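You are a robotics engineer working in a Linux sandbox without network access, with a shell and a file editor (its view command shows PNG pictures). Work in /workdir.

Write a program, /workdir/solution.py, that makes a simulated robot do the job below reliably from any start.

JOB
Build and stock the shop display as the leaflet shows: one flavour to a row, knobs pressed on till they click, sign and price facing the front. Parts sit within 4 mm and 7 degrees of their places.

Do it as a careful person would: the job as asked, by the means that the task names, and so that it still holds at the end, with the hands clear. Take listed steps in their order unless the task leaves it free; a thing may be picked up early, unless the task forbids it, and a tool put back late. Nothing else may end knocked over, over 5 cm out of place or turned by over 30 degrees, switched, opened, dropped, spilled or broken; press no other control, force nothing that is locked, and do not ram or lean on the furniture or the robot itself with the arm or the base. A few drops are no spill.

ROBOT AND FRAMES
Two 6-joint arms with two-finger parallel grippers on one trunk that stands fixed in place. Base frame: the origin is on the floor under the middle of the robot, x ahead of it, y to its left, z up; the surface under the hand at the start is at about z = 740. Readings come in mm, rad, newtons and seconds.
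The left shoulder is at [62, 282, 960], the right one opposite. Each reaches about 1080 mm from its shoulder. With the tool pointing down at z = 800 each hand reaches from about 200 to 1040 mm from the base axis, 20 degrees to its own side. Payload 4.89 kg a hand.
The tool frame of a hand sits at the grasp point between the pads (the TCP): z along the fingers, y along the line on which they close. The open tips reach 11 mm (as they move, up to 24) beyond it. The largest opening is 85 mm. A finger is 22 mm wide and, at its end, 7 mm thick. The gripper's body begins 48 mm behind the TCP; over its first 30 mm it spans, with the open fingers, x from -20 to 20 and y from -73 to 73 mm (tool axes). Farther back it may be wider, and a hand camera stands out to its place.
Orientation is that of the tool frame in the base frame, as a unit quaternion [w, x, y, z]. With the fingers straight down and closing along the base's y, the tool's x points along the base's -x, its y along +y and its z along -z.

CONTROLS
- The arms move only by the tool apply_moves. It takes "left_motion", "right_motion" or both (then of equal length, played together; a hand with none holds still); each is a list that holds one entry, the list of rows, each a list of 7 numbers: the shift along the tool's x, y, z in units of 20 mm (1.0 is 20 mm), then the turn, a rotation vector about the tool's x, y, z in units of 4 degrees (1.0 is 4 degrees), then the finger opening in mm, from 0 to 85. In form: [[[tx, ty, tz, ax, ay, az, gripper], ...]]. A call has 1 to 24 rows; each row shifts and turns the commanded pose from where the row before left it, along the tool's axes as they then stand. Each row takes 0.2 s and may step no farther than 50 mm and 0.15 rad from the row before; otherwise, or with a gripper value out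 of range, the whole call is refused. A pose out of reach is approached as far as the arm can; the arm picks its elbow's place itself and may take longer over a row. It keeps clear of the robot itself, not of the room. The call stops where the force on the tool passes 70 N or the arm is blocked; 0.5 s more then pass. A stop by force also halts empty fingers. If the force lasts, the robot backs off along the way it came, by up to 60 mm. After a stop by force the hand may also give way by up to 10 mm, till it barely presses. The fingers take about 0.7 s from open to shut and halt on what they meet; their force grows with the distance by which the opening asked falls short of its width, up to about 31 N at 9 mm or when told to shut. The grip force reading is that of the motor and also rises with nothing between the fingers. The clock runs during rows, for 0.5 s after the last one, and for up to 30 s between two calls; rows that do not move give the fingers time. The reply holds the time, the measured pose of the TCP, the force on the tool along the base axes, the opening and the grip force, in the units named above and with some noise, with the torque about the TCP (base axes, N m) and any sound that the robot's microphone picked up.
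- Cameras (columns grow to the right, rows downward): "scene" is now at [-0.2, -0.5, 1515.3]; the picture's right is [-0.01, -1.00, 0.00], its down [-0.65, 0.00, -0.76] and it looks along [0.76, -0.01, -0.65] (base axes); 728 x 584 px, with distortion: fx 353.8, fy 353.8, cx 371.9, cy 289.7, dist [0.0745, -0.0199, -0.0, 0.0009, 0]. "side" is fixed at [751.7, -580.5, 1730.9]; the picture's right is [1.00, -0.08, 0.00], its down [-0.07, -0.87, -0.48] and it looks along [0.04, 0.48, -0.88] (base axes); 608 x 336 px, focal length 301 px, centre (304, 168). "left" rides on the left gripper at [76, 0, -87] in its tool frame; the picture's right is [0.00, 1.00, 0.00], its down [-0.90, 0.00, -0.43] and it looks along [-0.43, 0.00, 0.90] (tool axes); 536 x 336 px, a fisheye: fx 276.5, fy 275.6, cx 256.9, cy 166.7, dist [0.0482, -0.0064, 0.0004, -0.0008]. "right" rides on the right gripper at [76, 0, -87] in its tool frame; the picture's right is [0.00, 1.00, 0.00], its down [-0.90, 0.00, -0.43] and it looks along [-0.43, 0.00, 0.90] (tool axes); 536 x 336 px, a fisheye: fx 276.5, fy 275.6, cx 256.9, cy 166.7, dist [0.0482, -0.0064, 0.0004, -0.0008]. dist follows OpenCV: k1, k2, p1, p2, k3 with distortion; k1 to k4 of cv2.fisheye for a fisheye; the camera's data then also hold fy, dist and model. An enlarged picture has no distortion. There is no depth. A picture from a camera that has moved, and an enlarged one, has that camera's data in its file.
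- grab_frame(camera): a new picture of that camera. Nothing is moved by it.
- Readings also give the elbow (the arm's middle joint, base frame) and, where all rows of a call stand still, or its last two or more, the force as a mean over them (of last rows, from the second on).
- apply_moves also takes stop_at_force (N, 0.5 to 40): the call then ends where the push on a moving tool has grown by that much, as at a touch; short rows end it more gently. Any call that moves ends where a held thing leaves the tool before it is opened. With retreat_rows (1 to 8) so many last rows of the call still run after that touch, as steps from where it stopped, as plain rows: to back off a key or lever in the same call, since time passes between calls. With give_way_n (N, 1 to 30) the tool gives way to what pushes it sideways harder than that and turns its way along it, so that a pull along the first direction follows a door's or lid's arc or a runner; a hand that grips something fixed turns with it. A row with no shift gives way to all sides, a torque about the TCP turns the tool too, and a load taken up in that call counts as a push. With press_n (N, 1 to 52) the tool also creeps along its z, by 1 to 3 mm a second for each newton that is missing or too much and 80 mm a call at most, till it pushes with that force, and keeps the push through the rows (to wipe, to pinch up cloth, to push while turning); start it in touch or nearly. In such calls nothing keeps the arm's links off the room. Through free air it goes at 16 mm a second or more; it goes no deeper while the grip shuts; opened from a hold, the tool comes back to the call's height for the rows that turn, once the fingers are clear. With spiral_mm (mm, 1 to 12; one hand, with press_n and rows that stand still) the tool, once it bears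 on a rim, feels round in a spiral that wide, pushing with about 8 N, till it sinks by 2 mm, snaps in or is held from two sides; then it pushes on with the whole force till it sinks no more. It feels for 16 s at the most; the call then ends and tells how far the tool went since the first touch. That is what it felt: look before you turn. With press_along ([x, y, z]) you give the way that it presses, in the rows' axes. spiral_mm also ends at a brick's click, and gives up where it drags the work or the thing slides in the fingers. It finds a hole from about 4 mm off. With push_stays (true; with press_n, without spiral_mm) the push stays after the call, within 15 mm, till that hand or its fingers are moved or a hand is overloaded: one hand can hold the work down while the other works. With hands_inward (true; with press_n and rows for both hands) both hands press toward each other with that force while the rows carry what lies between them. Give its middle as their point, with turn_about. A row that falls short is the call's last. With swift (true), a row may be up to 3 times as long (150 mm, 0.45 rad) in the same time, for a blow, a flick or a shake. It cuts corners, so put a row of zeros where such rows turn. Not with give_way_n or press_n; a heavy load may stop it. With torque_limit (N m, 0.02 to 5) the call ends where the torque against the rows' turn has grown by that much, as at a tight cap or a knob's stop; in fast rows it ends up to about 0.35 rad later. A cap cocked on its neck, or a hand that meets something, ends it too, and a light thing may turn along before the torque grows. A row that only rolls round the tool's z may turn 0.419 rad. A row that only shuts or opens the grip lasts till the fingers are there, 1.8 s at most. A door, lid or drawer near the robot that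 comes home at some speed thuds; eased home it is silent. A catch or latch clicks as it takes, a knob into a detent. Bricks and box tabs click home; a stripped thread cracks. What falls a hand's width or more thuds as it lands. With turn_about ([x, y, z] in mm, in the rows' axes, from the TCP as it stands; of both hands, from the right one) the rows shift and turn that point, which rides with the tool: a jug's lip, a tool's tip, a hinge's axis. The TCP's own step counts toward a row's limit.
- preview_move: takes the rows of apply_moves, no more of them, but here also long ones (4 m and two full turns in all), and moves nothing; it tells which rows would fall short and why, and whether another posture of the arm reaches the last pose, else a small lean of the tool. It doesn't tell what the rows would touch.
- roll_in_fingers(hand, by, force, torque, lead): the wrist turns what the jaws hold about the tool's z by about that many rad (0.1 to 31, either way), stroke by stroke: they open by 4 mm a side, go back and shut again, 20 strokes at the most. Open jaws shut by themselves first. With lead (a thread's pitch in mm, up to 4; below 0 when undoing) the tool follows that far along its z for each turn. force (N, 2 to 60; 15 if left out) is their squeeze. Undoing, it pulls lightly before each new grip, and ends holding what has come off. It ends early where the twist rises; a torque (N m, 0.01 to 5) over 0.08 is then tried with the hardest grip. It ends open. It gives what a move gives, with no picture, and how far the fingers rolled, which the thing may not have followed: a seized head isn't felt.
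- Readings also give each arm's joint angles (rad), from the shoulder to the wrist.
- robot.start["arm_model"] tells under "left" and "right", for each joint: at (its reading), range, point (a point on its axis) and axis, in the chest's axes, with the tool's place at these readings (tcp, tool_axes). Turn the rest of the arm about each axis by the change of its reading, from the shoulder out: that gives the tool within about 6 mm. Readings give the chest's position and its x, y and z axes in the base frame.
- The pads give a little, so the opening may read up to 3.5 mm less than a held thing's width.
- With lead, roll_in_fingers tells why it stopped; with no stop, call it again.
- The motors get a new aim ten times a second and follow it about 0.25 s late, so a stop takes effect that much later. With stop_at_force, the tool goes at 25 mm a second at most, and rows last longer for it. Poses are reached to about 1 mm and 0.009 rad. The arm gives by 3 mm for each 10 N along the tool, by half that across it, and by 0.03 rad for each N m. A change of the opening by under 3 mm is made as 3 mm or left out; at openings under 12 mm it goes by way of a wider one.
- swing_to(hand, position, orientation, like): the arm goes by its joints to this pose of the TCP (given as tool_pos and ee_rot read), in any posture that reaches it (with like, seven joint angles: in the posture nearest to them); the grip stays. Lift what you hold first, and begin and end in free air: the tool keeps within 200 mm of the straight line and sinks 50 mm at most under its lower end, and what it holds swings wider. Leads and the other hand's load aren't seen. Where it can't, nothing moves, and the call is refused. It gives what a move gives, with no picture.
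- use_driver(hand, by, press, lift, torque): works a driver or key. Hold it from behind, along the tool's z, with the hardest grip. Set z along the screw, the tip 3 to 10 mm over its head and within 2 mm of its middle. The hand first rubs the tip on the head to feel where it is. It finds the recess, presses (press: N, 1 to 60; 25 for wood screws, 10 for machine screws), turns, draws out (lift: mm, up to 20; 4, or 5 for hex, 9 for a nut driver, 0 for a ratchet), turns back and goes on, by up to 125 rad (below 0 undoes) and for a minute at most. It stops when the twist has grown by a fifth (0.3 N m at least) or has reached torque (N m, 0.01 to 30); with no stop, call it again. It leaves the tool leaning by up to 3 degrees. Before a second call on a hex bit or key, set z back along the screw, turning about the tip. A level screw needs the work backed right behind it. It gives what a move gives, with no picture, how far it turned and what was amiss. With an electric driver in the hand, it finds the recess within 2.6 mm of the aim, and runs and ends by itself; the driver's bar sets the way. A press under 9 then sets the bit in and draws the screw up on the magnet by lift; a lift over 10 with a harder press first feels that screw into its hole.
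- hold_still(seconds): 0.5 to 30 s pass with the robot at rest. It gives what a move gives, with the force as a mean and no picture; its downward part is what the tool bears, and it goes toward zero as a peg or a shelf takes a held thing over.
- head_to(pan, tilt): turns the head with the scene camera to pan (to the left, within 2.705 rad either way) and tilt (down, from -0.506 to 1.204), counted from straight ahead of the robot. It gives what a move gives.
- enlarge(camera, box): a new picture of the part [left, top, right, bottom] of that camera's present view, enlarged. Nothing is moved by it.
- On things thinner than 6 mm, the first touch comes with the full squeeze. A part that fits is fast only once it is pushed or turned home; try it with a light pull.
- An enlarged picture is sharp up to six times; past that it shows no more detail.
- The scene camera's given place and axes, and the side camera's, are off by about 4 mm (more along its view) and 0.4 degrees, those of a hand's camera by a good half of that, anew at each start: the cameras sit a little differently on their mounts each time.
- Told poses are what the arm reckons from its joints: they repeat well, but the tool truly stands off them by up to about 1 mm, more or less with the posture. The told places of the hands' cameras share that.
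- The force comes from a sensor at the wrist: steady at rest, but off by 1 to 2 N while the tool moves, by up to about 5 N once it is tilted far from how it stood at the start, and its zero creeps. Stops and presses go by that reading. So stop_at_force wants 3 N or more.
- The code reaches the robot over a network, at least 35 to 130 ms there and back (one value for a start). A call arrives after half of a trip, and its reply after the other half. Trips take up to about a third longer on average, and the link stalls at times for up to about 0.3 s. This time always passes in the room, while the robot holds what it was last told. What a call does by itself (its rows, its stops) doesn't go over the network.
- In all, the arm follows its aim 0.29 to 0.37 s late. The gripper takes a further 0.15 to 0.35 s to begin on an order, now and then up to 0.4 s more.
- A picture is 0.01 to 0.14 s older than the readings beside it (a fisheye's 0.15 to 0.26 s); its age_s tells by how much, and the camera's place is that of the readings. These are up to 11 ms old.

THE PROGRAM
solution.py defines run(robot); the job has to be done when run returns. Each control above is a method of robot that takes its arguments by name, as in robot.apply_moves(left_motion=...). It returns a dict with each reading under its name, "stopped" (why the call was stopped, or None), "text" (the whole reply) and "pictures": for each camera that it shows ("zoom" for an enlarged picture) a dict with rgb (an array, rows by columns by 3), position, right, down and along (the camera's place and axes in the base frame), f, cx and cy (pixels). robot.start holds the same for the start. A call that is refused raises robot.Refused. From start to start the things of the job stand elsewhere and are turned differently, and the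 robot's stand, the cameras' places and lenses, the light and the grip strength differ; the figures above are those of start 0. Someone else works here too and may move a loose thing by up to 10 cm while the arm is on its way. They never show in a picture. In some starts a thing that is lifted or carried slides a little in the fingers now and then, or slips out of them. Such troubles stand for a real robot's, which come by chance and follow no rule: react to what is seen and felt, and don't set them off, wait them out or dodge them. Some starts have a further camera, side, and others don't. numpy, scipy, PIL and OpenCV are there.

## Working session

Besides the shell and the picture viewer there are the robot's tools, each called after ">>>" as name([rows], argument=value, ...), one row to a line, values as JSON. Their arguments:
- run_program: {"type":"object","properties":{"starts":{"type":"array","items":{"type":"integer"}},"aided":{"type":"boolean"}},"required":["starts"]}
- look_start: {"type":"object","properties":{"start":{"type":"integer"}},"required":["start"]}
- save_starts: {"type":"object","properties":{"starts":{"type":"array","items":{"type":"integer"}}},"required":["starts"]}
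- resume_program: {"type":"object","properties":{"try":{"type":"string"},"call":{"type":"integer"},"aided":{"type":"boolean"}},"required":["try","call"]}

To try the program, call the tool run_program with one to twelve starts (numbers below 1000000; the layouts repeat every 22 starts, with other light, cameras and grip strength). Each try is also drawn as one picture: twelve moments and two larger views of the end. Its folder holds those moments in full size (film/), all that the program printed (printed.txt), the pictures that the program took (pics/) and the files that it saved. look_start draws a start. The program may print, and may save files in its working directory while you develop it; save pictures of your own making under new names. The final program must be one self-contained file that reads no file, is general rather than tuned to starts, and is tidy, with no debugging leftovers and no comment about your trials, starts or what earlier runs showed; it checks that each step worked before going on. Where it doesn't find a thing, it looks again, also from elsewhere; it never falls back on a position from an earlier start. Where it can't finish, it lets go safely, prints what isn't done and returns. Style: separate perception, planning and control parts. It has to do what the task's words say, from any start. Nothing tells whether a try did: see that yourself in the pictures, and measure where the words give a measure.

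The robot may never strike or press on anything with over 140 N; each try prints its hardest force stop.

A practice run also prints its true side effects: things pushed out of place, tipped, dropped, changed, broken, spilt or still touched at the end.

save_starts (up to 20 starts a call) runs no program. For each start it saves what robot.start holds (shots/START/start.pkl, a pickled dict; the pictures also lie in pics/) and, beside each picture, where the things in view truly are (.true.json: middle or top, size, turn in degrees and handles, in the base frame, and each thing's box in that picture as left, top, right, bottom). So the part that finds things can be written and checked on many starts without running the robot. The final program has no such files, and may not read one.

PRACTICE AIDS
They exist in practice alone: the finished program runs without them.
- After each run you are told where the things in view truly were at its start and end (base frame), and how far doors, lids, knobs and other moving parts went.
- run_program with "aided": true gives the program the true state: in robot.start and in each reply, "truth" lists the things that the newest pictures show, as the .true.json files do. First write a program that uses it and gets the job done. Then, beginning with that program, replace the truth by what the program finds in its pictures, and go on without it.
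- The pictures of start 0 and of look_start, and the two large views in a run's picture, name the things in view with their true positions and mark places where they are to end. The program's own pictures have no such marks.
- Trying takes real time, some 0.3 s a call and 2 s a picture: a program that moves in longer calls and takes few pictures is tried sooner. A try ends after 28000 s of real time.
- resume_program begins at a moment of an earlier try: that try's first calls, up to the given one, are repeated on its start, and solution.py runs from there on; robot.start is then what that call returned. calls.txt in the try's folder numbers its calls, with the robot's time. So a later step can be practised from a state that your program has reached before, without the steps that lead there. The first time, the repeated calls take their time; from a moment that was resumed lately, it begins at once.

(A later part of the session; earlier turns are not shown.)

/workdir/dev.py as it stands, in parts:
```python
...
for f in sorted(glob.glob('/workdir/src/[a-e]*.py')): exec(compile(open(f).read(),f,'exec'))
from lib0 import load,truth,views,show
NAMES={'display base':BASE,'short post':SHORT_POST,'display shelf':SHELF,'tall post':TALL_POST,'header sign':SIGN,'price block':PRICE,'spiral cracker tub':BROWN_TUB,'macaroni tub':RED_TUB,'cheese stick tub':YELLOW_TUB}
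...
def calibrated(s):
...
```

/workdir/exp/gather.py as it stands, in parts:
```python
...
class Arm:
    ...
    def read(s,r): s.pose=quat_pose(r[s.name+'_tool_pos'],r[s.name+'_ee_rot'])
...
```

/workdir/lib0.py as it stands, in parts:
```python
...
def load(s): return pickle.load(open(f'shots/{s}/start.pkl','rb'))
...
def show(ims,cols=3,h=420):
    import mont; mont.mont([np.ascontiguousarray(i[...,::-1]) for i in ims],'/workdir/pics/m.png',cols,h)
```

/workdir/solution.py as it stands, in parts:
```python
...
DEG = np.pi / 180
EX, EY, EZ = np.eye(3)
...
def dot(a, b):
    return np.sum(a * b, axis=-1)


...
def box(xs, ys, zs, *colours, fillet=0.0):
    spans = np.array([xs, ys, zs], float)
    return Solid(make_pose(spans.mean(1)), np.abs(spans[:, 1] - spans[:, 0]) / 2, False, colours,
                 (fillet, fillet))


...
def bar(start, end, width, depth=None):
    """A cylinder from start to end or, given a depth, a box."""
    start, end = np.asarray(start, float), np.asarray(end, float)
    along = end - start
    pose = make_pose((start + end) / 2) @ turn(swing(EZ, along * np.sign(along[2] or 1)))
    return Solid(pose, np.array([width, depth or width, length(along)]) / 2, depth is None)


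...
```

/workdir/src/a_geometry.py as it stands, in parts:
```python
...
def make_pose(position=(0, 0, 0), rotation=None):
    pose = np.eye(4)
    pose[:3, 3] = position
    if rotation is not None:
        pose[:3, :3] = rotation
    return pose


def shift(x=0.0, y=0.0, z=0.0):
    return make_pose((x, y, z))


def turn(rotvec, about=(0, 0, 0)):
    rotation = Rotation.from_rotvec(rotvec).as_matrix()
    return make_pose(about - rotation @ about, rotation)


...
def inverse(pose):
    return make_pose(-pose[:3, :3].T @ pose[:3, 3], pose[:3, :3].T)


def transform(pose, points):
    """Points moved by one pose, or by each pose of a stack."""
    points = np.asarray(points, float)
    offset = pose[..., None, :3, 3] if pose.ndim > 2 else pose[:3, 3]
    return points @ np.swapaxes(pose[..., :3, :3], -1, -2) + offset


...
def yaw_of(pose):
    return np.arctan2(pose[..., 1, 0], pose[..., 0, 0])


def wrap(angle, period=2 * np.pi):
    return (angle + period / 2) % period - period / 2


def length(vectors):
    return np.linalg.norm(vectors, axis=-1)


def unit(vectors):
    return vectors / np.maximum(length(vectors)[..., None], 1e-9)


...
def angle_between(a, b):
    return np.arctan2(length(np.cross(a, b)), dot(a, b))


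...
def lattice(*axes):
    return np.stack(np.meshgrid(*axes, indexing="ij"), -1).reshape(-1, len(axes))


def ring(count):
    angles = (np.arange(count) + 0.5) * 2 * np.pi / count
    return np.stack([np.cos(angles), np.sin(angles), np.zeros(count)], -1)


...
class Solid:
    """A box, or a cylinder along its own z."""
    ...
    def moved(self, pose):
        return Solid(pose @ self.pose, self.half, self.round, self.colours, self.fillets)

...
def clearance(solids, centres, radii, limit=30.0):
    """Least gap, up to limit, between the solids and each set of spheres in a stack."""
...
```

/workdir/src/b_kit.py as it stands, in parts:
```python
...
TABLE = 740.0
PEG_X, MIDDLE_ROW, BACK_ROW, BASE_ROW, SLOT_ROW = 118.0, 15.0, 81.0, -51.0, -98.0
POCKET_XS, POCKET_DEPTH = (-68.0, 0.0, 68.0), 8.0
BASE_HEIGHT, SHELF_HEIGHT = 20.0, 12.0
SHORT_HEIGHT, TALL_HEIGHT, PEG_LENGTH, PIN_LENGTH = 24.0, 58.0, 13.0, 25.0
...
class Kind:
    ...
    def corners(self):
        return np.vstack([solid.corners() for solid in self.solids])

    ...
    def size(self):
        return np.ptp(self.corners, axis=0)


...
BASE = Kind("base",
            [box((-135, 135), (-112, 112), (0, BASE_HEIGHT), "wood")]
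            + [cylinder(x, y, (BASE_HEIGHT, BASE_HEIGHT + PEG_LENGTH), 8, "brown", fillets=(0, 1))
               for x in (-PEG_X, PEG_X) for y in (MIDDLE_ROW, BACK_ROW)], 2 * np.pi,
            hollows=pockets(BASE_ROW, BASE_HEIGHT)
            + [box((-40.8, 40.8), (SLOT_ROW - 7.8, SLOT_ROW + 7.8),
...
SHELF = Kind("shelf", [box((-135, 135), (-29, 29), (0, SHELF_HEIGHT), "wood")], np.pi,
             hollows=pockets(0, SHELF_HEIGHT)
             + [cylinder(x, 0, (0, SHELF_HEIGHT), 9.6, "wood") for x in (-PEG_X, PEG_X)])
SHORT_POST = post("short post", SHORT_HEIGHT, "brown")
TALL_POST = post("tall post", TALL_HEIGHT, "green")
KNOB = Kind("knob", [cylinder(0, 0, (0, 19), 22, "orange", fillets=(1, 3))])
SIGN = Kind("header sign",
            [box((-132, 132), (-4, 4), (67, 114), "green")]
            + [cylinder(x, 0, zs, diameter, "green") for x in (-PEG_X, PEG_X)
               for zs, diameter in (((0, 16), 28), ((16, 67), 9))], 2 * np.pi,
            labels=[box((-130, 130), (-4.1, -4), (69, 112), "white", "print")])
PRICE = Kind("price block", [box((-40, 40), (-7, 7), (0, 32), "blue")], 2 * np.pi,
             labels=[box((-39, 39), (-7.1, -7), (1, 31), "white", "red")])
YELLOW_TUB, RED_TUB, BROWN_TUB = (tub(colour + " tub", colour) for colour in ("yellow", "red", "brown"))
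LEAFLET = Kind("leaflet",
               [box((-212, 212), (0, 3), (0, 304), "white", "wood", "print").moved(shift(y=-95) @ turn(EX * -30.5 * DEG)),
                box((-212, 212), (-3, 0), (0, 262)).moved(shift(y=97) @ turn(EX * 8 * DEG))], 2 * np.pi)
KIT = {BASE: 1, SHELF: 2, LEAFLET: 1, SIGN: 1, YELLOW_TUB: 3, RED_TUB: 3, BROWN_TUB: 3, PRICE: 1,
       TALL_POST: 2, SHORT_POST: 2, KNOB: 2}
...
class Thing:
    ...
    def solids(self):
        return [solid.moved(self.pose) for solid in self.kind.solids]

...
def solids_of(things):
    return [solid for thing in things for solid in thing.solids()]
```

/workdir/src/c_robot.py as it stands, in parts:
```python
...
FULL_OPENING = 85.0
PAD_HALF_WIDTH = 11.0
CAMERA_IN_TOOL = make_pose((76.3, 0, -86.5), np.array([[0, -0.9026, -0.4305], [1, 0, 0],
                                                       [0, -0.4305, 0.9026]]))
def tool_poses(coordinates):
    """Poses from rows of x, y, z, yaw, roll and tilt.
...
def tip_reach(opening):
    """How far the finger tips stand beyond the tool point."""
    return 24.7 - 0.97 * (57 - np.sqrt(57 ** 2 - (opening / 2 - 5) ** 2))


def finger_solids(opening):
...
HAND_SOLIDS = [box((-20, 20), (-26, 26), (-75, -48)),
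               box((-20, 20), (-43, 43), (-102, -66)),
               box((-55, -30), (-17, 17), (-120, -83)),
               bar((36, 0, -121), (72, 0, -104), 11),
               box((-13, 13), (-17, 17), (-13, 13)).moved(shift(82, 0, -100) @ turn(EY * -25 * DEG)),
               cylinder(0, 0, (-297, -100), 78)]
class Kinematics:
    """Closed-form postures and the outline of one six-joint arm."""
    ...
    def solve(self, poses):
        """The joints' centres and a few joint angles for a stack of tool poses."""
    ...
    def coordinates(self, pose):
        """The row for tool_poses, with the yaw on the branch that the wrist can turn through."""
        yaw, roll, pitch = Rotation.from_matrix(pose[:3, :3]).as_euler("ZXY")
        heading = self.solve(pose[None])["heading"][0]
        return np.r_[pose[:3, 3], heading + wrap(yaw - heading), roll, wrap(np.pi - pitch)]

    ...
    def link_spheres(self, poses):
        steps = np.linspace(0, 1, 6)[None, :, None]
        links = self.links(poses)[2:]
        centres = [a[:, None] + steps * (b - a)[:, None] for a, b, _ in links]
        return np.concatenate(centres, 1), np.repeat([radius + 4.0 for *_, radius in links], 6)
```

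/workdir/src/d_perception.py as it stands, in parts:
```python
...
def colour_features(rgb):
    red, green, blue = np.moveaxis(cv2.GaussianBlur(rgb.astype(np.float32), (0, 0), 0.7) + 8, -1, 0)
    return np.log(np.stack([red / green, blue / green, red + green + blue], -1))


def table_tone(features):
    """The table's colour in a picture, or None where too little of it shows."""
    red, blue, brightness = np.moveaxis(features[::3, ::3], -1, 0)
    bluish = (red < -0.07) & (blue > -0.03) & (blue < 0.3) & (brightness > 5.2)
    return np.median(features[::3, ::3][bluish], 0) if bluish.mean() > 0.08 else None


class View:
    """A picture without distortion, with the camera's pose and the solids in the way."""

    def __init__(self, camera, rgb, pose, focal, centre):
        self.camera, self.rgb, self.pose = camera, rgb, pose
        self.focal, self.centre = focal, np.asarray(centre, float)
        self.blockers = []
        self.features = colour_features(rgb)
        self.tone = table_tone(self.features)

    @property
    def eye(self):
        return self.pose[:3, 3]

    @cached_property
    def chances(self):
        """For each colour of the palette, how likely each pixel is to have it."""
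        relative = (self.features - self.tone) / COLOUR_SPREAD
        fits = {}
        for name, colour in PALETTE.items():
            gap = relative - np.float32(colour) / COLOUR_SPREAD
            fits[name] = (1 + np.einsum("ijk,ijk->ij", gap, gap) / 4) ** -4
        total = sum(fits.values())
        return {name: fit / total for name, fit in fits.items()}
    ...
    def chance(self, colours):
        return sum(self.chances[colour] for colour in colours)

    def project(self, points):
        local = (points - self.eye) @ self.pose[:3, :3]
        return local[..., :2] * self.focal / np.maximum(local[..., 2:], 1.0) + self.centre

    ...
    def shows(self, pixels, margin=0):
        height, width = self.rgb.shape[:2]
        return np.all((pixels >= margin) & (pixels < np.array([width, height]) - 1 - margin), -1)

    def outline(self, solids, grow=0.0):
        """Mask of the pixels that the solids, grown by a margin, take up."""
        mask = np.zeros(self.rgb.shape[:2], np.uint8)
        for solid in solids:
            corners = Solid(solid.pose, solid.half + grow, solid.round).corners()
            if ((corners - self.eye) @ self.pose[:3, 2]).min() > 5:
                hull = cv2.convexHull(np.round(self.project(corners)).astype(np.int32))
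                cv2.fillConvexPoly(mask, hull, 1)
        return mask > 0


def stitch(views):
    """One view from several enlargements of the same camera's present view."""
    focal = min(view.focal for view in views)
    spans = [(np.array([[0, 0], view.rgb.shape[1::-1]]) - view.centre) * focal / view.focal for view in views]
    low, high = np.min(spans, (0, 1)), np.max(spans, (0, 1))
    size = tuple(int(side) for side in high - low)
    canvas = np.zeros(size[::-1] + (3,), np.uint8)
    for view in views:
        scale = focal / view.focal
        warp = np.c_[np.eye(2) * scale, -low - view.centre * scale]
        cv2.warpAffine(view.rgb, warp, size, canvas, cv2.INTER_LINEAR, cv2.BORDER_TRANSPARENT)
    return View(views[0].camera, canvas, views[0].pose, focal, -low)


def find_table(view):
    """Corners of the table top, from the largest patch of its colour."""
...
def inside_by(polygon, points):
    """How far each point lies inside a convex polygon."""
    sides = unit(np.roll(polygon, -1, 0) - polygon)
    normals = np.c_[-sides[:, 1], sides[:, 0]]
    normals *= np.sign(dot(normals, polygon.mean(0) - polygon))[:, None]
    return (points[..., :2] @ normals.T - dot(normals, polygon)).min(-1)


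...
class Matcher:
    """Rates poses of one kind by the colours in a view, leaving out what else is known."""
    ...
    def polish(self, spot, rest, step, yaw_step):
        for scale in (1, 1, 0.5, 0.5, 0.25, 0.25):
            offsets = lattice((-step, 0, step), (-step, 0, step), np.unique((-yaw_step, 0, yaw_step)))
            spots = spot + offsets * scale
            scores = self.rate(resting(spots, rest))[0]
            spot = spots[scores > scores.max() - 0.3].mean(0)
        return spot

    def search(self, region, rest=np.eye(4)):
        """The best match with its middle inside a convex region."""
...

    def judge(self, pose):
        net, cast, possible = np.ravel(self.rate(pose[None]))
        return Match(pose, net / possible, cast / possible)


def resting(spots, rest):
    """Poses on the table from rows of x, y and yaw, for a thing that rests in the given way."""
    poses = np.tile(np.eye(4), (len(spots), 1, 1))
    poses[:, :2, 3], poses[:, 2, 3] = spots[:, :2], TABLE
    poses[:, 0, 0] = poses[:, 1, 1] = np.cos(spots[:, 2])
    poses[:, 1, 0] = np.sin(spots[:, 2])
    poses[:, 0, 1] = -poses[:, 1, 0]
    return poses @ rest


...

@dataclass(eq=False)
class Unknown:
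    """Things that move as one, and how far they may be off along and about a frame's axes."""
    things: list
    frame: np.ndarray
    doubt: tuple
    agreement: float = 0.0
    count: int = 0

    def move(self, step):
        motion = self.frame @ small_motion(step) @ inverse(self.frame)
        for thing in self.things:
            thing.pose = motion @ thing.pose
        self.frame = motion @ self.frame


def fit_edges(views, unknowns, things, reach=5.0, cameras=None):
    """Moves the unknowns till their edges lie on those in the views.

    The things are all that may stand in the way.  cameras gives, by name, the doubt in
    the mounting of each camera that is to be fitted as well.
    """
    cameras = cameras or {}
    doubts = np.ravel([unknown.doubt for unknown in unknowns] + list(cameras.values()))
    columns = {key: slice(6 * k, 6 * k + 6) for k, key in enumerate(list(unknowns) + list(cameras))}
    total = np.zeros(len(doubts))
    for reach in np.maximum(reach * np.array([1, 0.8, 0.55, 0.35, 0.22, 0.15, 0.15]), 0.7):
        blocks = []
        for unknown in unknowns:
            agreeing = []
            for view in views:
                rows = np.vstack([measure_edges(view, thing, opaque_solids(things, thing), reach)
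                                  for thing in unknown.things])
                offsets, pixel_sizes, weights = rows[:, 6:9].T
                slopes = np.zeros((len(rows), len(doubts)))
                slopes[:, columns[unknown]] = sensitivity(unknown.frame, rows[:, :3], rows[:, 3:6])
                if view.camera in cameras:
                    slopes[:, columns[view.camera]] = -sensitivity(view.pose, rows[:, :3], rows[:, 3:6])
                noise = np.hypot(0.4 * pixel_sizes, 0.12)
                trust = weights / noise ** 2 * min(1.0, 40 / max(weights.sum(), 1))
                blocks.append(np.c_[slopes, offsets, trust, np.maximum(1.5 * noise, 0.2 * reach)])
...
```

```bash
cd /workdir; python3 - <<'E'
s=open('src/b_kit.py').read()
s=s.replace("118.0, 15.0, 81.0, -51.0, -98.0","118.0, 15.0, 81.0, -51.0, -97.0")
s=s.replace('box((-132, 132), (-4, 4), (67, 114), "green")','box((-130, 130), (-5, 5), (67, 114), "green")')
s=s.replace('box((-130, 130), (-4.1, -4), (69, 112), "white", "print")','box((-128, 128), (-5.1, -5), (69, 112), "white", "print")')
s=s.replace("(((0, 16), 28), ((16, 67), 9))","(((0, 16), 28), ((16, 67), 10))")
s+='''

@dataclass(eq=False)
class Place:
    """Where a part belongs, in the base's frame, how deep it goes in and what carries it."""
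    name: str
    kind: Kind
    pose: np.ndarray
    depth: float
    supports: tuple = ()
    thing: Thing = None


def leaflet_steps():
    """The places in the display, grouped by the leaflet's steps from the second on."""
    sides = (("left", -PEG_X), ("right", PEG_X))
    middle, top = BASE_HEIGHT + SHORT_HEIGHT, BASE_HEIGHT + TALL_HEIGHT
    stub = PIN_LENGTH - SHELF_HEIGHT

    def posts(kind, y):
        return [Place(f"{side} {kind.name}", kind, shift(x, y, BASE_HEIGHT), PEG_LENGTH) for side, x in sides]

    def row(kind, y, level, *supports):
        return [Place(f"{side} {kind.name}", kind, shift(x, y, level - POCKET_DEPTH), POCKET_DEPTH, supports)
                for side, x in zip(("left", "middle", "right"), POCKET_XS)][::-1]

    tall, short = posts(TALL_POST, BACK_ROW), posts(SHORT_POST, MIDDLE_ROW)
    middle_shelf = Place("middle shelf", SHELF, shift(0, MIDDLE_ROW, middle), PIN_LENGTH, tuple(short))
    top_shelf = Place("top shelf", SHELF, shift(0, BACK_ROW, top), PIN_LENGTH, tuple(tall))
    knobs = [Place(f"{side} knob", KNOB, shift(x, MIDDLE_ROW, middle + SHELF_HEIGHT), stub, (under,))
             for (side, x), under in zip(sides, short)]
    return [tall + short,
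            [middle_shelf, top_shelf],
            knobs,
            row(YELLOW_TUB, BACK_ROW, top + SHELF_HEIGHT, top_shelf),
            row(RED_TUB, MIDDLE_ROW, middle + SHELF_HEIGHT, middle_shelf),
            row(BROWN_TUB, BASE_ROW, BASE_HEIGHT),
            [Place("price block", PRICE, shift(0, SLOT_ROW, BASE_HEIGHT - POCKET_DEPTH), POCKET_DEPTH),
             Place("header sign", SIGN, shift(0, BACK_ROW, top + SHELF_HEIGHT), stub, tuple(tall))]]


def equivalents(kind, pose, count=36):
    """The poses in which a kind looks the same as in the given one."""
    angles = np.arange(0, 2 * np.pi - 1e-6, kind.period or 2 * np.pi / count)
    return pose @ resting(np.c_[np.zeros((len(angles), 2)), angles], shift(z=-TABLE))


def resting(spots, rest):
    """Poses on the table from rows of x, y and yaw, for a thing that rests in the given way."""
    poses = np.tile(np.eye(4), (len(spots), 1, 1))
    poses[:, :2, 3], poses[:, 2, 3] = spots[:, :2], TABLE
    poses[:, 0, 0] = poses[:, 1, 1] = np.cos(spots[:, 2])
    poses[:, 1, 0] = np.sin(spots[:, 2])
    poses[:, 0, 1] = -poses[:, 1, 0]
    return poses @ rest


def misfit(kind, pose, goal):
    """How far a part is from a pose: its middle in mm, and its turn in rad."""
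    error = inverse(goal) @ pose
    turned = angle_between(error[:3, 2], EZ)
    if kind.period:
        turned = np.hypot(turned, wrap(yaw_of(error), kind.period))
    return length(transform(error, kind.middle) - kind.middle), turned
'''
open('src/b_kit.py','w').write(s)
s=open('src/d_perception.py').read()
a=s.index('def resting'); b=s.index('# =====',a)
s=s[:a]+s[b:]
s=s.replace('''    def judge(self, pose):''','''    def near(self, pose):
        """The best match within a few mm of a pose."""
        spot = np.r_[pose[:2, 3], 0.0]
        rest = shift(-spot[0], -spot[1], -TABLE) @ pose
        spot = self.polish(spot, rest, 3.0, 4 / self.kind.size.max() if self.kind.period else 0.0)
        return self.judge(resting(spot[None], rest)[0])

    def judge(self, pose):''')
open('src/d_perception.py','w').write(s)
E
cat > src/d_world.py <<'E'


# ======================================================================================
# Perception: the cameras, and what is known of the work
# ======================================================================================

FLAT_DOUBT = (6.0, 6.0, 0.05, 1e-3, 1e-3, 0.08)
SEATED_DOUBT = (1.0, 1.0, 0.4, 0.004, 0.004, 0.005)
FREE_DOUBT = (4.0, 4.0, 4.0, 0.08, 0.08, 0.08)
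GRIPPED_DOUBT = (0.6, 0.5, 0.5, 0.004, 0.006, 0.01)
SLID_DOUBT = (5.0, 0.8, 5.0, 0.01, 0.1, 0.02)
MOUNT_DOUBT = {"left": (2.5, 2.5, 3.5, 0.005, 0.005, 0.005), "right": (2.5, 2.5, 3.5, 0.005, 0.005, 0.005),
               "scene": (20.0, 20.0, 20.0, 0.02, 0.02, 0.02)}


def camera_pose(picture):
    axes = np.c_[picture["right"], picture["down"], picture["along"]]
    return make_pose(picture["position"], Rotation.from_matrix(axes).as_matrix())


class Eyes:
    """Takes the pictures and keeps each camera's mounting error and colour cast."""

    def __init__(self, robot, arms):
        self.robot, self.arms = robot, arms
        self.lenses = robot.start["pictures"]
        self.mounts = {camera: np.eye(4) for camera in MOUNT_DOUBT}
        self.tones = {camera: table_tone(colour_features(self.lenses[camera]["rgb"]), 0.01)
                      for camera in MOUNT_DOUBT}

    def enlarge(self, camera, low, high):
        limits = self.lenses[camera]["rgb"].shape[1::-1]
        frame = [int(edge) for edge in np.clip([low, high], 0, limits).ravel()]
        picture = self.robot.enlarge(camera=camera, box=frame)["pictures"]["zoom"]
        view = View(camera, picture["rgb"], camera_pose(picture) @ self.mounts[camera], picture["f"],
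                    (picture["cx"], picture["cy"]))
        if view.tone is None:
            view.tone = self.tones[camera]
        self.tones[camera] = view.tone
        view.blockers = [solid for arm in self.arms for solid in arm.solids()]
        snapshot(view)  #D
        return view

    def from_hand(self, arm, half_width=185):
        lens = self.lenses[arm.name]
        return self.enlarge(arm.name, (lens["cx"] - half_width, 0), (lens["cx"] + half_width, 2 * lens["cy"]))

    def from_head(self, points):
        lens = self.lenses["scene"]
        local = transform(inverse(camera_pose(lens)), points)
        slopes = local[:, :2] / local[:, 2:]
        squares = dot(slopes, slopes)[:, None]
        pixels = slopes * (1 + lens["dist"][0] * squares + lens["dist"][1] * squares ** 2) * lens["f"]
        pixels += (lens["cx"], lens["cy"])
        return self.enlarge("scene", pixels.min(0) - 4, pixels.max(0) + 4)

    def overview(self):
        """The whole table top, seen from the head."""
        tiles = [self.from_head(lattice((540, 1200), (y - 260, y + 260), (TABLE, TABLE + 120)))
                 for y in (-500, -60, 380)]
        view = stitch(tiles)
        view.tone, view.blockers = self.tones["scene"] if view.tone is None else view.tone, tiles[0].blockers
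        return view

    def calibrate(self, base, things, views):
        """Finds how the cameras really sit from several views of the base; tells if that worked."""
        told = {view.camera: view.pose for view in views}
        for view in views:
            if view.camera == "scene":
                seen_from_hand, seen_from_head = Thing(BASE, base.pose), base.pose
            continue
        return told


class World:
    """What is known of the table, the loose parts and the display."""

    def __init__(self):
        self.table = None
        self.things = []
        self.steps = leaflet_steps()
        self.places = [place for step in self.steps for place in step]
        self.held = None

    @property
    def base(self):
        return next((thing for thing in self.things if thing.kind is BASE), None)

    def fitted(self):
        return [place.thing for place in self.places if place.thing]

    def display(self):
        return [self.base] + self.fitted()

    def loose(self, *kinds):
        taken = self.fitted() + [self.held]
        return [thing for thing in self.things if thing not in taken and (not kinds or thing.kind in kinds)]

    def missing(self):
        return [kind for kind, count in KIT.items() if sum(thing.kind is kind for thing in self.things) < count]

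    def others(self, *things):
        return [thing for thing in self.things if thing not in things]

    def forget(self, thing):
        self.things.remove(thing)
        for place in self.places:
            if place.thing is thing:
                place.thing = None

    def goal(self, place):
        """The pose for a part, allowing for the play of the parts that carry it."""
        due, found = [], []
        for support in place.supports:
            if support.thing:
                marks = np.outer((-PEG_X, PEG_X) if support.kind is SHELF else (0,), EX)
                due.append(transform(support.pose, marks))
                seen = transform(inverse(self.base.pose) @ support.thing.pose, marks)
                found.append(seen[np.argsort(seen[:, 0])])
        if not due:
            return self.base.pose @ place.pose
        due, found = np.vstack(due), np.vstack(found)
        twist = np.arctan2(*(found[-1] - found[0])[1::-1]) if len(due) > 1 else 0.0
        play = shift(*(found - due).mean(0)[:2]) @ turn(EZ * twist, due.mean(0))
        return self.base.pose @ play @ place.pose

    def matcher(self, view, kind, but=()):
        """A matcher that leaves out the robot and the pixels which other things account for."""
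        covered = view.outline(view.blockers, 3.0)
        for thing in self.others(*but):
            covered |= view.accounted_for(thing)
        if kind is LEAFLET:
            covered |= ~view.outline([bar((*a, TABLE), (*a, TABLE + 1), 1) for a in self.table], whole=True)
        return Matcher(view, kind, covered)

    def find_missing(self, view):
        """Looks for the parts whose whereabouts aren't known."""
        for kind in self.missing():
            while kind in self.missing():
                match = self.matcher(view, kind).search(self.table)
                if not match.good:
                    break
                thing = Thing(kind, match.pose)
                self.things.append(thing)
                if kind is not LEAFLET:
                    self.refine(view, [thing])
                note("found", kind.name, thing.pose[:2, 3], yaw_of(thing.pose) / DEG, match.score, match.share)  #D

    def refine(self, view, things):
        """Fits things that stand on the table to their edges."""
        unknowns = [Unknown([thing], make_pose(thing.pose[:3, 3]), FLAT_DOUBT) for thing in things]
        before = [thing.pose for thing in things]
        fit_edges([view], unknowns, self.things, 4.0)
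        for thing, unknown, pose in zip(things, unknowns, before):
            if not unknown.borne_out:
                thing.pose = pose

    def check_loose(self, view, around=None):
        """Checks the loose parts in a view and looks for any that are gone; returns those seen."""
        seen = []
        for thing in self.loose():
            if thing.kind in (LEAFLET, BASE) or not view.shows(view.project(thing.middle())):
                continue
            if around is not None and length(thing.middle()[:2] - around[:2]) > 130 + thing.kind.size[0] / 2:
                continue
            match = self.matcher(view, thing.kind, [thing]).near(thing.pose)
            if match.good:
                seen.append(thing)
                if view.camera != "scene" or length((match.pose - thing.pose)[:3, 3]) > 7:
                    thing.pose = match.pose
            elif match.share > 0.5:
                note("gone", thing.kind.name, thing.pose[:2, 3], match.score, match.share)  #D
                self.forget(thing)
        known = list(self.things)
        self.find_missing(view)
        if seen and view.camera != "scene":
            self.refine(view, seen)
        return seen + [thing for thing in self.things if thing not in known]

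    def fit_display(self, views, reach=5.0):
        """Fits the base and all that stands on it as one; tells whether it was seen there."""
        things = self.display()
        before = [thing.pose for thing in things]
        unknown = Unknown(things, self.base.pose, FLAT_DOUBT)
        fit_edges(views, [unknown], self.things, reach)
        note("display", (self.base.pose - before[0])[:3, 3], unknown.agreement, unknown.count)  #D
        if not unknown.borne_out:
            for thing, pose in zip(things, before):
                thing.pose = pose
        return unknown.borne_out

    def fit_seated(self, views, things):
        """Fits parts of the display within their play."""
        fit_edges(views, [Unknown([thing], thing.pose, SEATED_DOUBT) for thing in things], self.things, 1.8)

    def fit_anew(self, views, thing, frame, small_doubt, large_doubt, starts=()):
        """Fits a thing that has most likely kept its pose but may have shifted; tells if it was seen."""
        expected, trials = thing.pose, []
        for start, doubt, reach in [(np.eye(4), small_doubt, 2.0), (np.eye(4), large_doubt, 6.0)] + [
                (start, large_doubt, 5.0) for start in starts]:
            thing.pose = frame @ start @ inverse(frame) @ expected
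            unknown = Unknown([thing], frame @ start, doubt)
            fit_edges(views, [unknown], self.things, reach)
            merit = unknown.agreement + (0.0 if trials else 0.06)
            trials.append((merit, unknown.borne_out, thing.pose))
            note("  fit", thing.kind.name, unknown.agreement, unknown.count, delta(frame, expected, thing.pose))  #D
            if len(trials) > 1 and max(trial[0] for trial in trials) > 0.75:
                break
        _, seen, pose = max(trials, key=lambda trial: trial[0])
        thing.pose = pose if seen else expected
        return seen
E
python3 - <<'E'
s=open('/workdir/src/d_world.py').read()
a=s.index('        told = {view.camera: view.pose for view in views}'); b=s.index('class World')
s=s[:a]+'''        head, hand = (next(view for view in views if (view.camera == "scene") == wanted) for wanted in (True, False))
        told = {view.camera: view.pose for view in views}
        from_head = base.pose
        match = Matcher(hand, BASE, hand.outline(hand.blockers, 3.0)).search(base.pose[:2, 3] + 50 * ring(8)[:, :2])
        if not match.good:
            return False
        base.pose = min((match.pose, match.pose @ turn(EZ * np.pi)), key=lambda pose: misfit(BASE, pose, from_head)[1])
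        fit_edges([hand], [Unknown([base], base.pose, FLAT_DOUBT)], [base], 6.0)
        head.pose = base.pose @ inverse(from_head) @ head.pose
        unknown = Unknown([base], base.pose, FLAT_DOUBT)
        fit_edges(views, [unknown], [base], 10.0, {camera: MOUNT_DOUBT[camera] for camera in told})
        note("calibration", unknown.agreement)  #D
        if unknown.agreement < 0.7:
            return False
        for camera, pose in {view.camera: view.pose for view in views}.items():
            self.mounts[camera] = self.mounts[camera] @ inverse(told[camera]) @ pose
        return True


'''+s[b:]
s=s.replace("def calibrate(self, base, things, views)","def calibrate(self, base, views)")
s=s.replace('''            covered |= ~view.outline([bar((*a, TABLE), (*a, TABLE + 1), 1) for a in self.table], whole=True)''','''            covered |= ~view.hull(np.c_[self.table, np.full(4, TABLE)])''')
open('/workdir/src/d_world.py','w').write(s)
s=open('/workdir/src/d_perception.py').read()
a=s.index('    def outline(self'); b=s.index('def stitch')
s=s[:a]+'''    def hull(self, *point_sets):
        """Mask of the pixels inside the outline of any of the sets of points."""
        mask = np.zeros(self.rgb.shape[:2], np.uint8)
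        for points in point_sets:
            if ((points - self.eye) @ self.pose[:3, 2]).min() > 5:
                cv2.fillConvexPoly(mask, cv2.convexHull(np.round(self.project(points)).astype(np.int32)), 1)
        return mask > 0

    def outline(self, solids, grow=0.0):
        return self.hull(*[Solid(solid.pose, solid.half + grow, solid.round).corners() for solid in solids])

    def accounted_for(self, thing):
        """Mask of the pixels where a thing is expected and its colours show."""
        mask = self.outline(thing.solids(), 2.5)
        if mask.any() and all(solid.colours for solid in thing.kind.solids):
            colours = {colour for solid in (*thing.kind.solids, *thing.kind.labels) for colour in solid.colours}
            mask &= self.chance(colours) > 0.25
        return mask


'''+s[b:]
s=s.replace("def table_tone(features):","def table_tone(features, least_share=0.08):").replace("bluish.mean() > 0.08","bluish.mean() > least_share")
s=s.replace('''    def move(self, step):
        motion''','''    @property
    def borne_out(self):
        return self.count >= 20 and self.agreement > 0.45

    def move(self, step):
        motion''')
open('/workdir/src/d_perception.py','w').write(s)
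E
cat > src/e_planning.py <<'E'


# ======================================================================================
# Planning: grips
# ======================================================================================

APPROACH_GAP, RELEASE_GAP = 12.0, 6.0
LIFT = 65.0

# Ways to pinch each kind: x and height of the point between the pads, lowest height that the
# pads may reach down to, width, direction of closing (0 is along the part's y), and cost.
PINCHES = {
    SHORT_POST: [(0, 15, 3.5, 24, 0, 0), (0, 19, 7, 24, 0, 0.6)],
    TALL_POST: [(0, 42, 24, 24, 0, 0), (0, 50, 36, 24, 0, 0.5)],
    KNOB: [(0, 12, 2.5, 22, 0, 0)],
    SHELF: [(0, 8, 1.5, 58, 0, 0), (-22, 8, 1.5, 58, 0, 1.5), (22, 8, 1.5, 58, 0, 1.5)],
    SIGN: [(x, 100, 80, 10, yaw, abs(x) / 20) for x in (0, -25, 25) for yaw in (0, np.pi)],
    PRICE: [(x, 25, low, 14, yaw, cost) for yaw in (0, np.pi)
            for x, low, cost in ((0, 11, 0), (-28, 12, 0.3), (28, 12, 0.3), (-28, 19, 0.8), (28, 19, 0.8))],
    **{kind: [(0, 46, 31, 52, 0, 0), (0, 47, 36, 52, 0, 0.5)] for kind in (YELLOW_TUB, RED_TUB, BROWN_TUB)}}


@dataclass(eq=False)
class Grip:
    """The tool's pose in the frame of the part that it holds."""
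    tool: np.ndarray
    width: float
    cost: float = 0.0


def pinch(point, lowest, width, yaw, tilt):
    depth = (point[2] - lowest - PAD_HALF_WIDTH * abs(np.sin(tilt))) / np.cos(tilt)
    return tool_poses([*point, yaw, 0, tilt]) @ shift(z=min(depth, 22) - tip_reach(width)), depth


@lru_cache(maxsize=None)
def hand_spheres(opening):
    return np.vstack([solid.spheres() for solid in finger_solids(opening) + HAND_SOLIDS])


@lru_cache(maxsize=None)
def grips_of(kind):
    grips, body = [], np.vstack([solid.spheres() for solid in HAND_SOLIDS])
    for x, height, lowest, width, yaw, cost in PINCHES[kind]:
        for tilt in np.arange(-48, 49, 8) * DEG:
            tool, depth = pinch((x, 0, height), lowest, width, yaw, tilt)
            if depth > 2 and clearance(kind.solids, transform(tool[None], body[:, :3]), body[:, 3])[0] > 5:
                grips.append(Grip(tool, width, cost + (tilt / (28 * DEG)) ** 2))
    return grips


def raised(poses, height):
    return shift(z=height) @ poses


def lift_height(kind):
    """How far a part is lifted straight up before it is carried off."""
    return {SIGN: 36.0, SHELF: 48.0}.get(kind, LIFT)


def hand_gaps(arm, tools, opening, obstacles, limit=30.0):
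    """For each tool pose, the least gap between hand or wrist and the obstacles; 0 on the table."""
    spheres = hand_spheres(round(opening))
    link_centres, link_radii = arm.link_spheres(tools)
    centres = np.concatenate([transform(tools, spheres[:, :3]), link_centres], 1)
    radii = np.r_[spheres[:, 3], link_radii]
    over_table = centres[..., 2] - radii - TABLE - np.r_[6.0 * (spheres[:, 2] < -45), 20 + 0 * link_radii]
    return np.where(over_table.min(1) > 0.5, clearance(obstacles, centres, radii, limit), 0.0)


def part_gaps(kind, poses, obstacles, limit=30.0):
    return clearance(obstacles, transform(poses, kind.spheres[:, :3]), kind.spheres[:, 3], limit)


def stance_costs(arm, tools, opening, lift, obstacles):
    """Cost of each tool pose, from the room and the reach that it has when rising straight up."""
    slack = np.minimum(arm.slack(tools), arm.slack(raised(tools, lift)))
    gaps = np.where((slack > 0) & (tools[:, 2, 2] < -0.55), 14.0, 0.0)
    for height in lift * np.array([0, 0.15, 0.35, 0.65, 1]):
        alive = np.flatnonzero(gaps > 0.8)
        if len(alive):
            gaps[alive] = np.minimum(gaps[alive], hand_gaps(arm, raised(tools[alive], height), opening, obstacles, 14.0))
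    joints = arm.solve(tools)
    costs = (8 / np.maximum(gaps + 0.5, 1) + np.maximum(1 - slack / 30, 0) ** 2
             + 0.15 * joints["roll"] ** 2 + 0.5 * joints["splay"] ** 2)
    return np.where(gaps > 0.8, costs, np.inf)


def best_stances(arm, grips, poses, spare_opening, lift, obstacles):
    """For each grip, the least cost over the part's possible poses and the pose that has it."""
    tools = poses[None] @ np.array([grip.tool for grip in grips])[:, None]
    widths = np.array([grip.width for grip in grips])
    costs = np.zeros(tools.shape[:2])
    for width in np.unique(widths):
        opening = min(width + spare_opening, FULL_OPENING)
        found = stance_costs(arm, tools[widths == width].reshape(-1, 4, 4), opening, lift, obstacles)
        costs[widths == width] = found.reshape(-1, len(poses))
    return costs.min(1), poses[costs.argmin(1)]


# ======================================================================================
# Planning: paths
# ======================================================================================

def along_path(waypoints, step, turn_step):
    """Rows of tool coordinates through the waypoints, the first left out."""
    rows = []
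    for start, end in zip(waypoints, waypoints[1:]):
        count = max(length((end - start)[:3]) / step, np.abs(end - start)[3:].sum() / turn_step)
        if count > 1e-3:
            rows += list(np.linspace(start, end, int(np.ceil(count)) + 1)[1:])
    return np.array(rows or waypoints[-1:])


def exit_waypoints(arm, start, height, spare):
    """Straight up as far as the arm reaches, then up to the height and in till there is reach to spare."""
    column = np.tile(start, (12, 1))
    column[:, 2] = np.linspace(start[2], height, 12)
    reached = np.cumprod(arm.slack(tool_poses(column)) > 0).sum()
    inward = np.r_[unit(arm.shoulder[:2] - start[:2]), np.zeros(4)]
    row = column[-1] + np.arange(0, 400, 8)[:, None] * inward
    return [column[max(reached - 1, 0)], row[np.argmax(arm.slack(tool_poses(row)) > spare)]]


def plan_path(arm, start, goal, opening, obstacles, load=None):
    """Waypoints from one tool pose to another, or None.  A load is a kind and its pose in the tool."""
    def gaps(waypoints):
        tools = tool_poses(np.vstack([waypoints[0], along_path(waypoints, 12, 0.07)]))
        if arm.slack(tools[1:]).min() < -2:
            return -1.0
        found = hand_gaps(arm, tools, opening, obstacles).min()
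        return min(found, part_gaps(load[0], tools @ load[1], obstacles).min()) if load else found

    start, goal = arm.coordinates(start), arm.coordinates(goal)
    at_start, at_goal = gaps([start, start]), gaps([goal, goal])
    if length((goal - start)[:3]) < 40 and gaps([start, goal]) > min(at_start, at_goal, 12) - 1:
        return [start, goal]
    best, best_merit = None, -np.inf
    for rise, spare in itertools.product((0, 25, 50, 80, 115, 155, 200), (4, 70, 170)):
        height = max(start[2], goal[2]) + rise
        out, back = (exit_waypoints(arm, end, height, spare) for end in (start, goal))
        crossing = gaps([out[1], back[1]])
        merit = min(crossing, 24) - 0.01 * rise - 0.005 * spare
        if crossing < 4 or merit <= best_merit:
            continue
        if gaps([start] + out) > min(at_start - 1, 5) and gaps([goal] + back) > min(at_goal - 1, 5):
            best, best_merit = [start] + out + back[::-1] + [goal], merit
            if crossing >= 24:
                break
    return best


def viewpoint(arm, target, distance, yaw):
    """A tool pose from which the hand's camera sees a point, leaning no more than the reach demands."""
    outward = unit(np.r_[target[:2] - arm.shoulder[:2], 0])
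    upright = tool_poses([0, 0, 0, np.arctan2(outward[1], outward[0]) + yaw, 0, 0])
    for lean in np.arange(0, 42, 3) * DEG:
        tool = turn(np.cross(outward, EZ) * lean) @ upright
        camera = tool @ CAMERA_IN_TOOL
        tool[:3, 3] = target - distance * camera[:3, :3] @ unit(np.array([0, -0.15, 1])) - camera[:3, 3]
        if arm.slack(tool[None])[0] > 15:
            return tool
    return None


def parking_pose(arm):
    return tool_poses([480, -600 * arm.inward, TABLE + 310, 0, 0, 0])


# ======================================================================================
# Planning: moving the parts and the base
# ======================================================================================

@dataclass(eq=False)
class Transfer:
    """One arm takes a thing, which is in the pose start, with a grip and brings it to the pose end."""
    arm: Kinematics
    thing: Thing
    grip: Grip
    start: np.ndarray
    end: np.ndarray
    cost: float
    spare_opening: float = APPROACH_GAP


def tipped_toward(thing, point, lean):
    """The pose of the sign when it is tipped on its feet toward a point."""
    side = np.sign(transform(inverse(thing.pose), point)[1])
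    return thing.pose @ turn(EX * -side * lean, np.array([0, side * 14.0, 0]))


class Planner:
    """Chooses arms, grips, free spots on the table and the base's place."""

    def __init__(self, world, arms):
        self.world, self.arms = world, arms
        self.reserved = []

    def obstacles(self, *but):
        return solids_of(self.world.others(*but))

    def pickups(self, arm, thing, obstacles):
        """For each grip: the cost of taking the thing with it, the thing's pose and the spare opening."""
        kind = thing.kind
        ways = [(equivalents(kind, thing.pose), APPROACH_GAP, 0.0)]
        if kind is SIGN:
            ways += [(tipped_toward(thing, arm.shoulder, lean * DEG)[None], 26 + 3.4 * lean, 1 + lean / 5)
                     for lean in (5, 9, 13, 17)]
        best = [(np.inf, None, 0.0)] * len(grips_of(kind))
        for poses, spare, extra in ways:
            if part_gaps(kind, shift(z=1) @ raised(poses[:1], np.r_[0]) if False else raised(poses[:1], 10), obstacles)[0] < -3:
                continue
            costs, chosen = best_stances(arm, grips_of(kind), poses, spare, lift_height(kind), obstacles)
            best = [min(old, (cost + extra, pose, spare), key=lambda way: way[0])
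                    for old, cost, pose in zip(best, costs, chosen)]
        return best

    def transfers(self, thing, ends, arms=None, obstacles=None):
        """The ways to bring a thing to any of the poses, the cheapest first."""
        kind, found = thing.kind, []
        obstacles = self.obstacles(thing) if obstacles is None else obstacles
        for arm in arms or self.arms:
            usable = [(grip, way) for grip, way in zip(grips_of(kind), self.pickups(arm, thing, obstacles))
                      if np.isfinite(way[0])]
            if not usable:
                continue
            costs, poses = best_stances(arm, [grip for grip, _ in usable], ends, RELEASE_GAP, lift_height(kind), obstacles)
            found += [Transfer(arm, thing, grip, start, end, grip.cost + pick_cost + cost, spare)
                      for (grip, (pick_cost, start, spare)), cost, end in zip(usable, costs, poses) if np.isfinite(cost)]
        return sorted(found, key=lambda transfer: transfer.cost)

    def first_with_path(self, transfers):
        for transfer in transfers[:8]:
            kind, grip = transfer.thing.kind, transfer.grip
            start, end = (raised(pose @ grip.tool, lift_height(kind)) for pose in (transfer.start, transfer.end))
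            if plan_path(transfer.arm, start, end, grip.width, self.obstacles(transfer.thing), (kind, inverse(grip.tool))):
                return transfer
        return None

    def direct(self, thing, place, arms=None):
        return self.first_with_path(self.transfers(thing, equivalents(thing.kind, self.world.goal(place)), arms))

    def free_spots(self, thing, arms, count=4):
        """Poses on the table with room around them that are handy for the arms, the best first."""
        kind = thing.kind
        places = lattice(*[np.arange(low, high, 14.0) for low, high in zip(self.world.table.min(0), self.world.table.max(0))])
        yaws = [yaw_of(self.world.base.pose) + angle for angle in ((0, np.pi / 2) if kind.period else (0,))]
        spots = np.c_[np.repeat(places, len(yaws), 0), np.tile(yaws, len(places))]
        farthest = np.max([length(spots[:, :2] - arm.shoulder[:2]) for arm in arms], 0)
        poses, farthest = resting(spots[farthest < 960], np.eye(4)), farthest[farthest < 960]
        footprint = kind.corners[kind.corners[:, 2] < 1]
        margins = inside_by(self.world.table, transform(poses, footprint)).min(1)
        gaps = part_gaps(kind, poses, self.obstacles(thing) + self.reserved, 50.0)
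        costs = (60 / np.maximum(gaps, 1) + 40 / np.maximum(margins, 1) + (np.maximum(farthest - 780, 0) / 110) ** 2
                 + length(poses[:, :2, 3] - thing.pose[:2, 3]) / 700)
        costs[(gaps < 12) | (margins < 15)] = np.inf
        chosen = []
        while len(chosen) < count and np.isfinite(costs.min()):
            chosen.append(poses[costs.argmin()])
            costs[length(poses[:, :2, 3] - chosen[-1][:2, 3]) < 50] = np.inf
        return chosen

    def set_aside(self, thing, later_arm=None):
        """A transfer to a free spot, from which the given arm can take the thing later."""
        for arm in sorted(self.arms, key=lambda arm: length(arm.shoulder - thing.middle())):
            for spot in self.free_spots(thing, [arm, later_arm or arm]):
                ends = equivalents(thing.kind, spot)
                if thing.kind is PRICE:
                    ends = np.array([spot, spot @ turn(EZ * np.pi)])
                transfer = self.first_with_path(self.transfers(thing, ends, [arm]))
                if transfer:
                    return transfer
        return None

    def placing_arm(self, place):
        """The arm that gets a part into a place most easily."""
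        kind, obstacles = place.kind, solids_of(self.world.display())
        grips, poses = grips_of(kind), equivalents(kind, self.world.goal(place))
        return min(self.arms, key=lambda arm: np.min(
            best_stances(arm, grips, poses, RELEASE_GAP, lift_height(kind), obstacles)[0] + [grip.cost for grip in grips]))

    def blocker(self, thing):
        """A loose part that keeps the hands from a thing, or None."""
        near = sorted((other for other in self.world.loose() if other is not thing and other.kind in PINCHES),
                      key=lambda other: length(other.middle() - thing.middle()))
        for other in near[:5]:
            if any(np.isfinite(way[0]) for arm in self.arms for way in self.pickups(arm, thing, self.obstacles(thing, other))):
                return other
        return near[0] if near else None

    def next_transfer(self, place):
        """The next move toward filling a place, and whether it ends there."""
        goal = self.world.goal(place)
        things = sorted(self.world.loose(place.kind), key=lambda thing: length(thing.middle() - goal[:3, 3]))
        direct = []
        for thing in things:
            direct += filter(None, [self.direct(thing, place)])
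            if direct and direct[-1].cost < 7:
                break
        best = min(direct, key=lambda transfer: transfer.cost, default=None)
        if best and best.cost < 11:
            return best, True
        arm = self.placing_arm(place)
        for thing in things:
            if best and thing in self.moved_aside:
                break
            transfer = self.set_aside(thing, arm)
            if transfer and (best is None or transfer.cost < best.cost - 2):
                return transfer, False
        if best:
            return best, True
        blocker = self.blocker(things[0])
        return (self.set_aside(blocker) if blocker else None), False

    moved_aside = ()

    def base_goal(self):
        """Where the base should stand, and the solids that it sweeps on its way there.

        There it faces the robot and its back row is within easy reach; on the way it meets
        as few parts as may be.
        """
        world, start = self.world, self.world.base.pose
        left, right = sorted(self.arms, key=lambda arm: arm.inward)
        facing = -np.pi / 2
        yaws = {facing, facing + np.clip(wrap(yaw_of(start) - facing), -8 * DEG, 8 * DEG)}
        goals = resting(lattice(start[0, 3] + np.arange(-170, 1, 10), start[1, 3] + np.arange(-90, 91, 15), sorted(yaws)), np.eye(4))
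        back_row = transform(goals, [(0, BACK_ROW, 0), (POCKET_XS[-1], BACK_ROW, 0)])[..., :2]
        stretch = (np.maximum(length(back_row[:, 0] - right.shoulder[:2]) - 855, 0) / 18) ** 2
        stretch += (np.maximum(length(back_row[:, 1] - left.shoulder[:2]) - 960, 0) / 30) ** 2
        costs = stretch + length(goals[:, :2, 3] - start[:2, 3]) / 150 + np.abs(wrap(yaw_of(goals) - yaw_of(start)))
        costs[inside_by(world.table, transform(goals, BASE.solids[0].corners())).min(1) < 12] = np.inf
        best = (np.inf, None)
        for index in np.argsort(costs)[:120]:
            if costs[index] >= best[0]:
                break
            penalties = [{LEAFLET: 100, SIGN: 6, SHELF: 3}.get(thing.kind, 1) for thing in self.in_the_way(goals[index])]
            best = min(best, (costs[index] + sum(penalties), goals[index]), key=lambda option: option[0])
        return best[1]

    def base_track(self, goal):
        """Poses of the base as it slides to a goal and turns there."""
        start = self.world.base.pose
        first, last = (np.r_[pose[:2, 3], yaw_of(pose)] for pose in (start, goal))
        last[2] = first[2] + wrap(last[2] - first[2])
        corner = np.r_[last[:2], first[2]]
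        slide = np.linspace(first, corner, int(length(corner - first) / 12) + 2)
        swivel = np.linspace(corner, last, int(abs(last[2] - first[2]) / 0.05) + 2)
        return resting(np.vstack([slide, swivel[1:]]), np.eye(4))

    def in_the_way(self, goal):
        """The things that the base would meet, or come closer to than is good, on its way to a goal."""
        track, board = self.base_track(goal), BASE.solids[0]
        backs = np.linalg.inv(track @ board.pose)
        found = []
        for thing in self.world.others(*self.world.display()):
            spheres = thing.kind.spheres[thing.kind.spheres[:, 2] < 50]
            local = transform(backs, transform(thing.pose, spheres[:, :3]))
            gaps = (length(np.maximum(np.abs(local[..., :2]) - board.half[:2], 0)) - spheres[:, 3]).min(1)
            if gaps.min() < min(12, gaps[0] - 2):
                found.append(thing)
        return found

    def base_grip(self, goal):
        """An arm and a grip on the bridge between two pockets with which to slide the base."""
        track, options = self.base_track(goal), []
        obstacles = self.obstacles(self.world.base)
        for arm, x, yaw, tilt in itertools.product(self.arms, (-34, 34), (-np.pi / 2, np.pi / 2), np.arange(-16, 17, 8) * DEG):
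            tool, _ = pinch((x, BASE_ROW, BASE_HEIGHT - 2), BASE_HEIGHT - POCKET_DEPTH + 1.5, 25, yaw, tilt)
            tools = track @ tool
            rolls = arm.solve(tools)["roll"]
            if np.abs(np.diff(rolls)).max() < 1:
                cost = stance_costs(arm, tools, 45, LIFT, obstacles).max() + (tilt / (10 * DEG)) ** 2
                options.append(Transfer(arm, self.world.base, Grip(tool, 25), track[0], goal, cost, 18.0))
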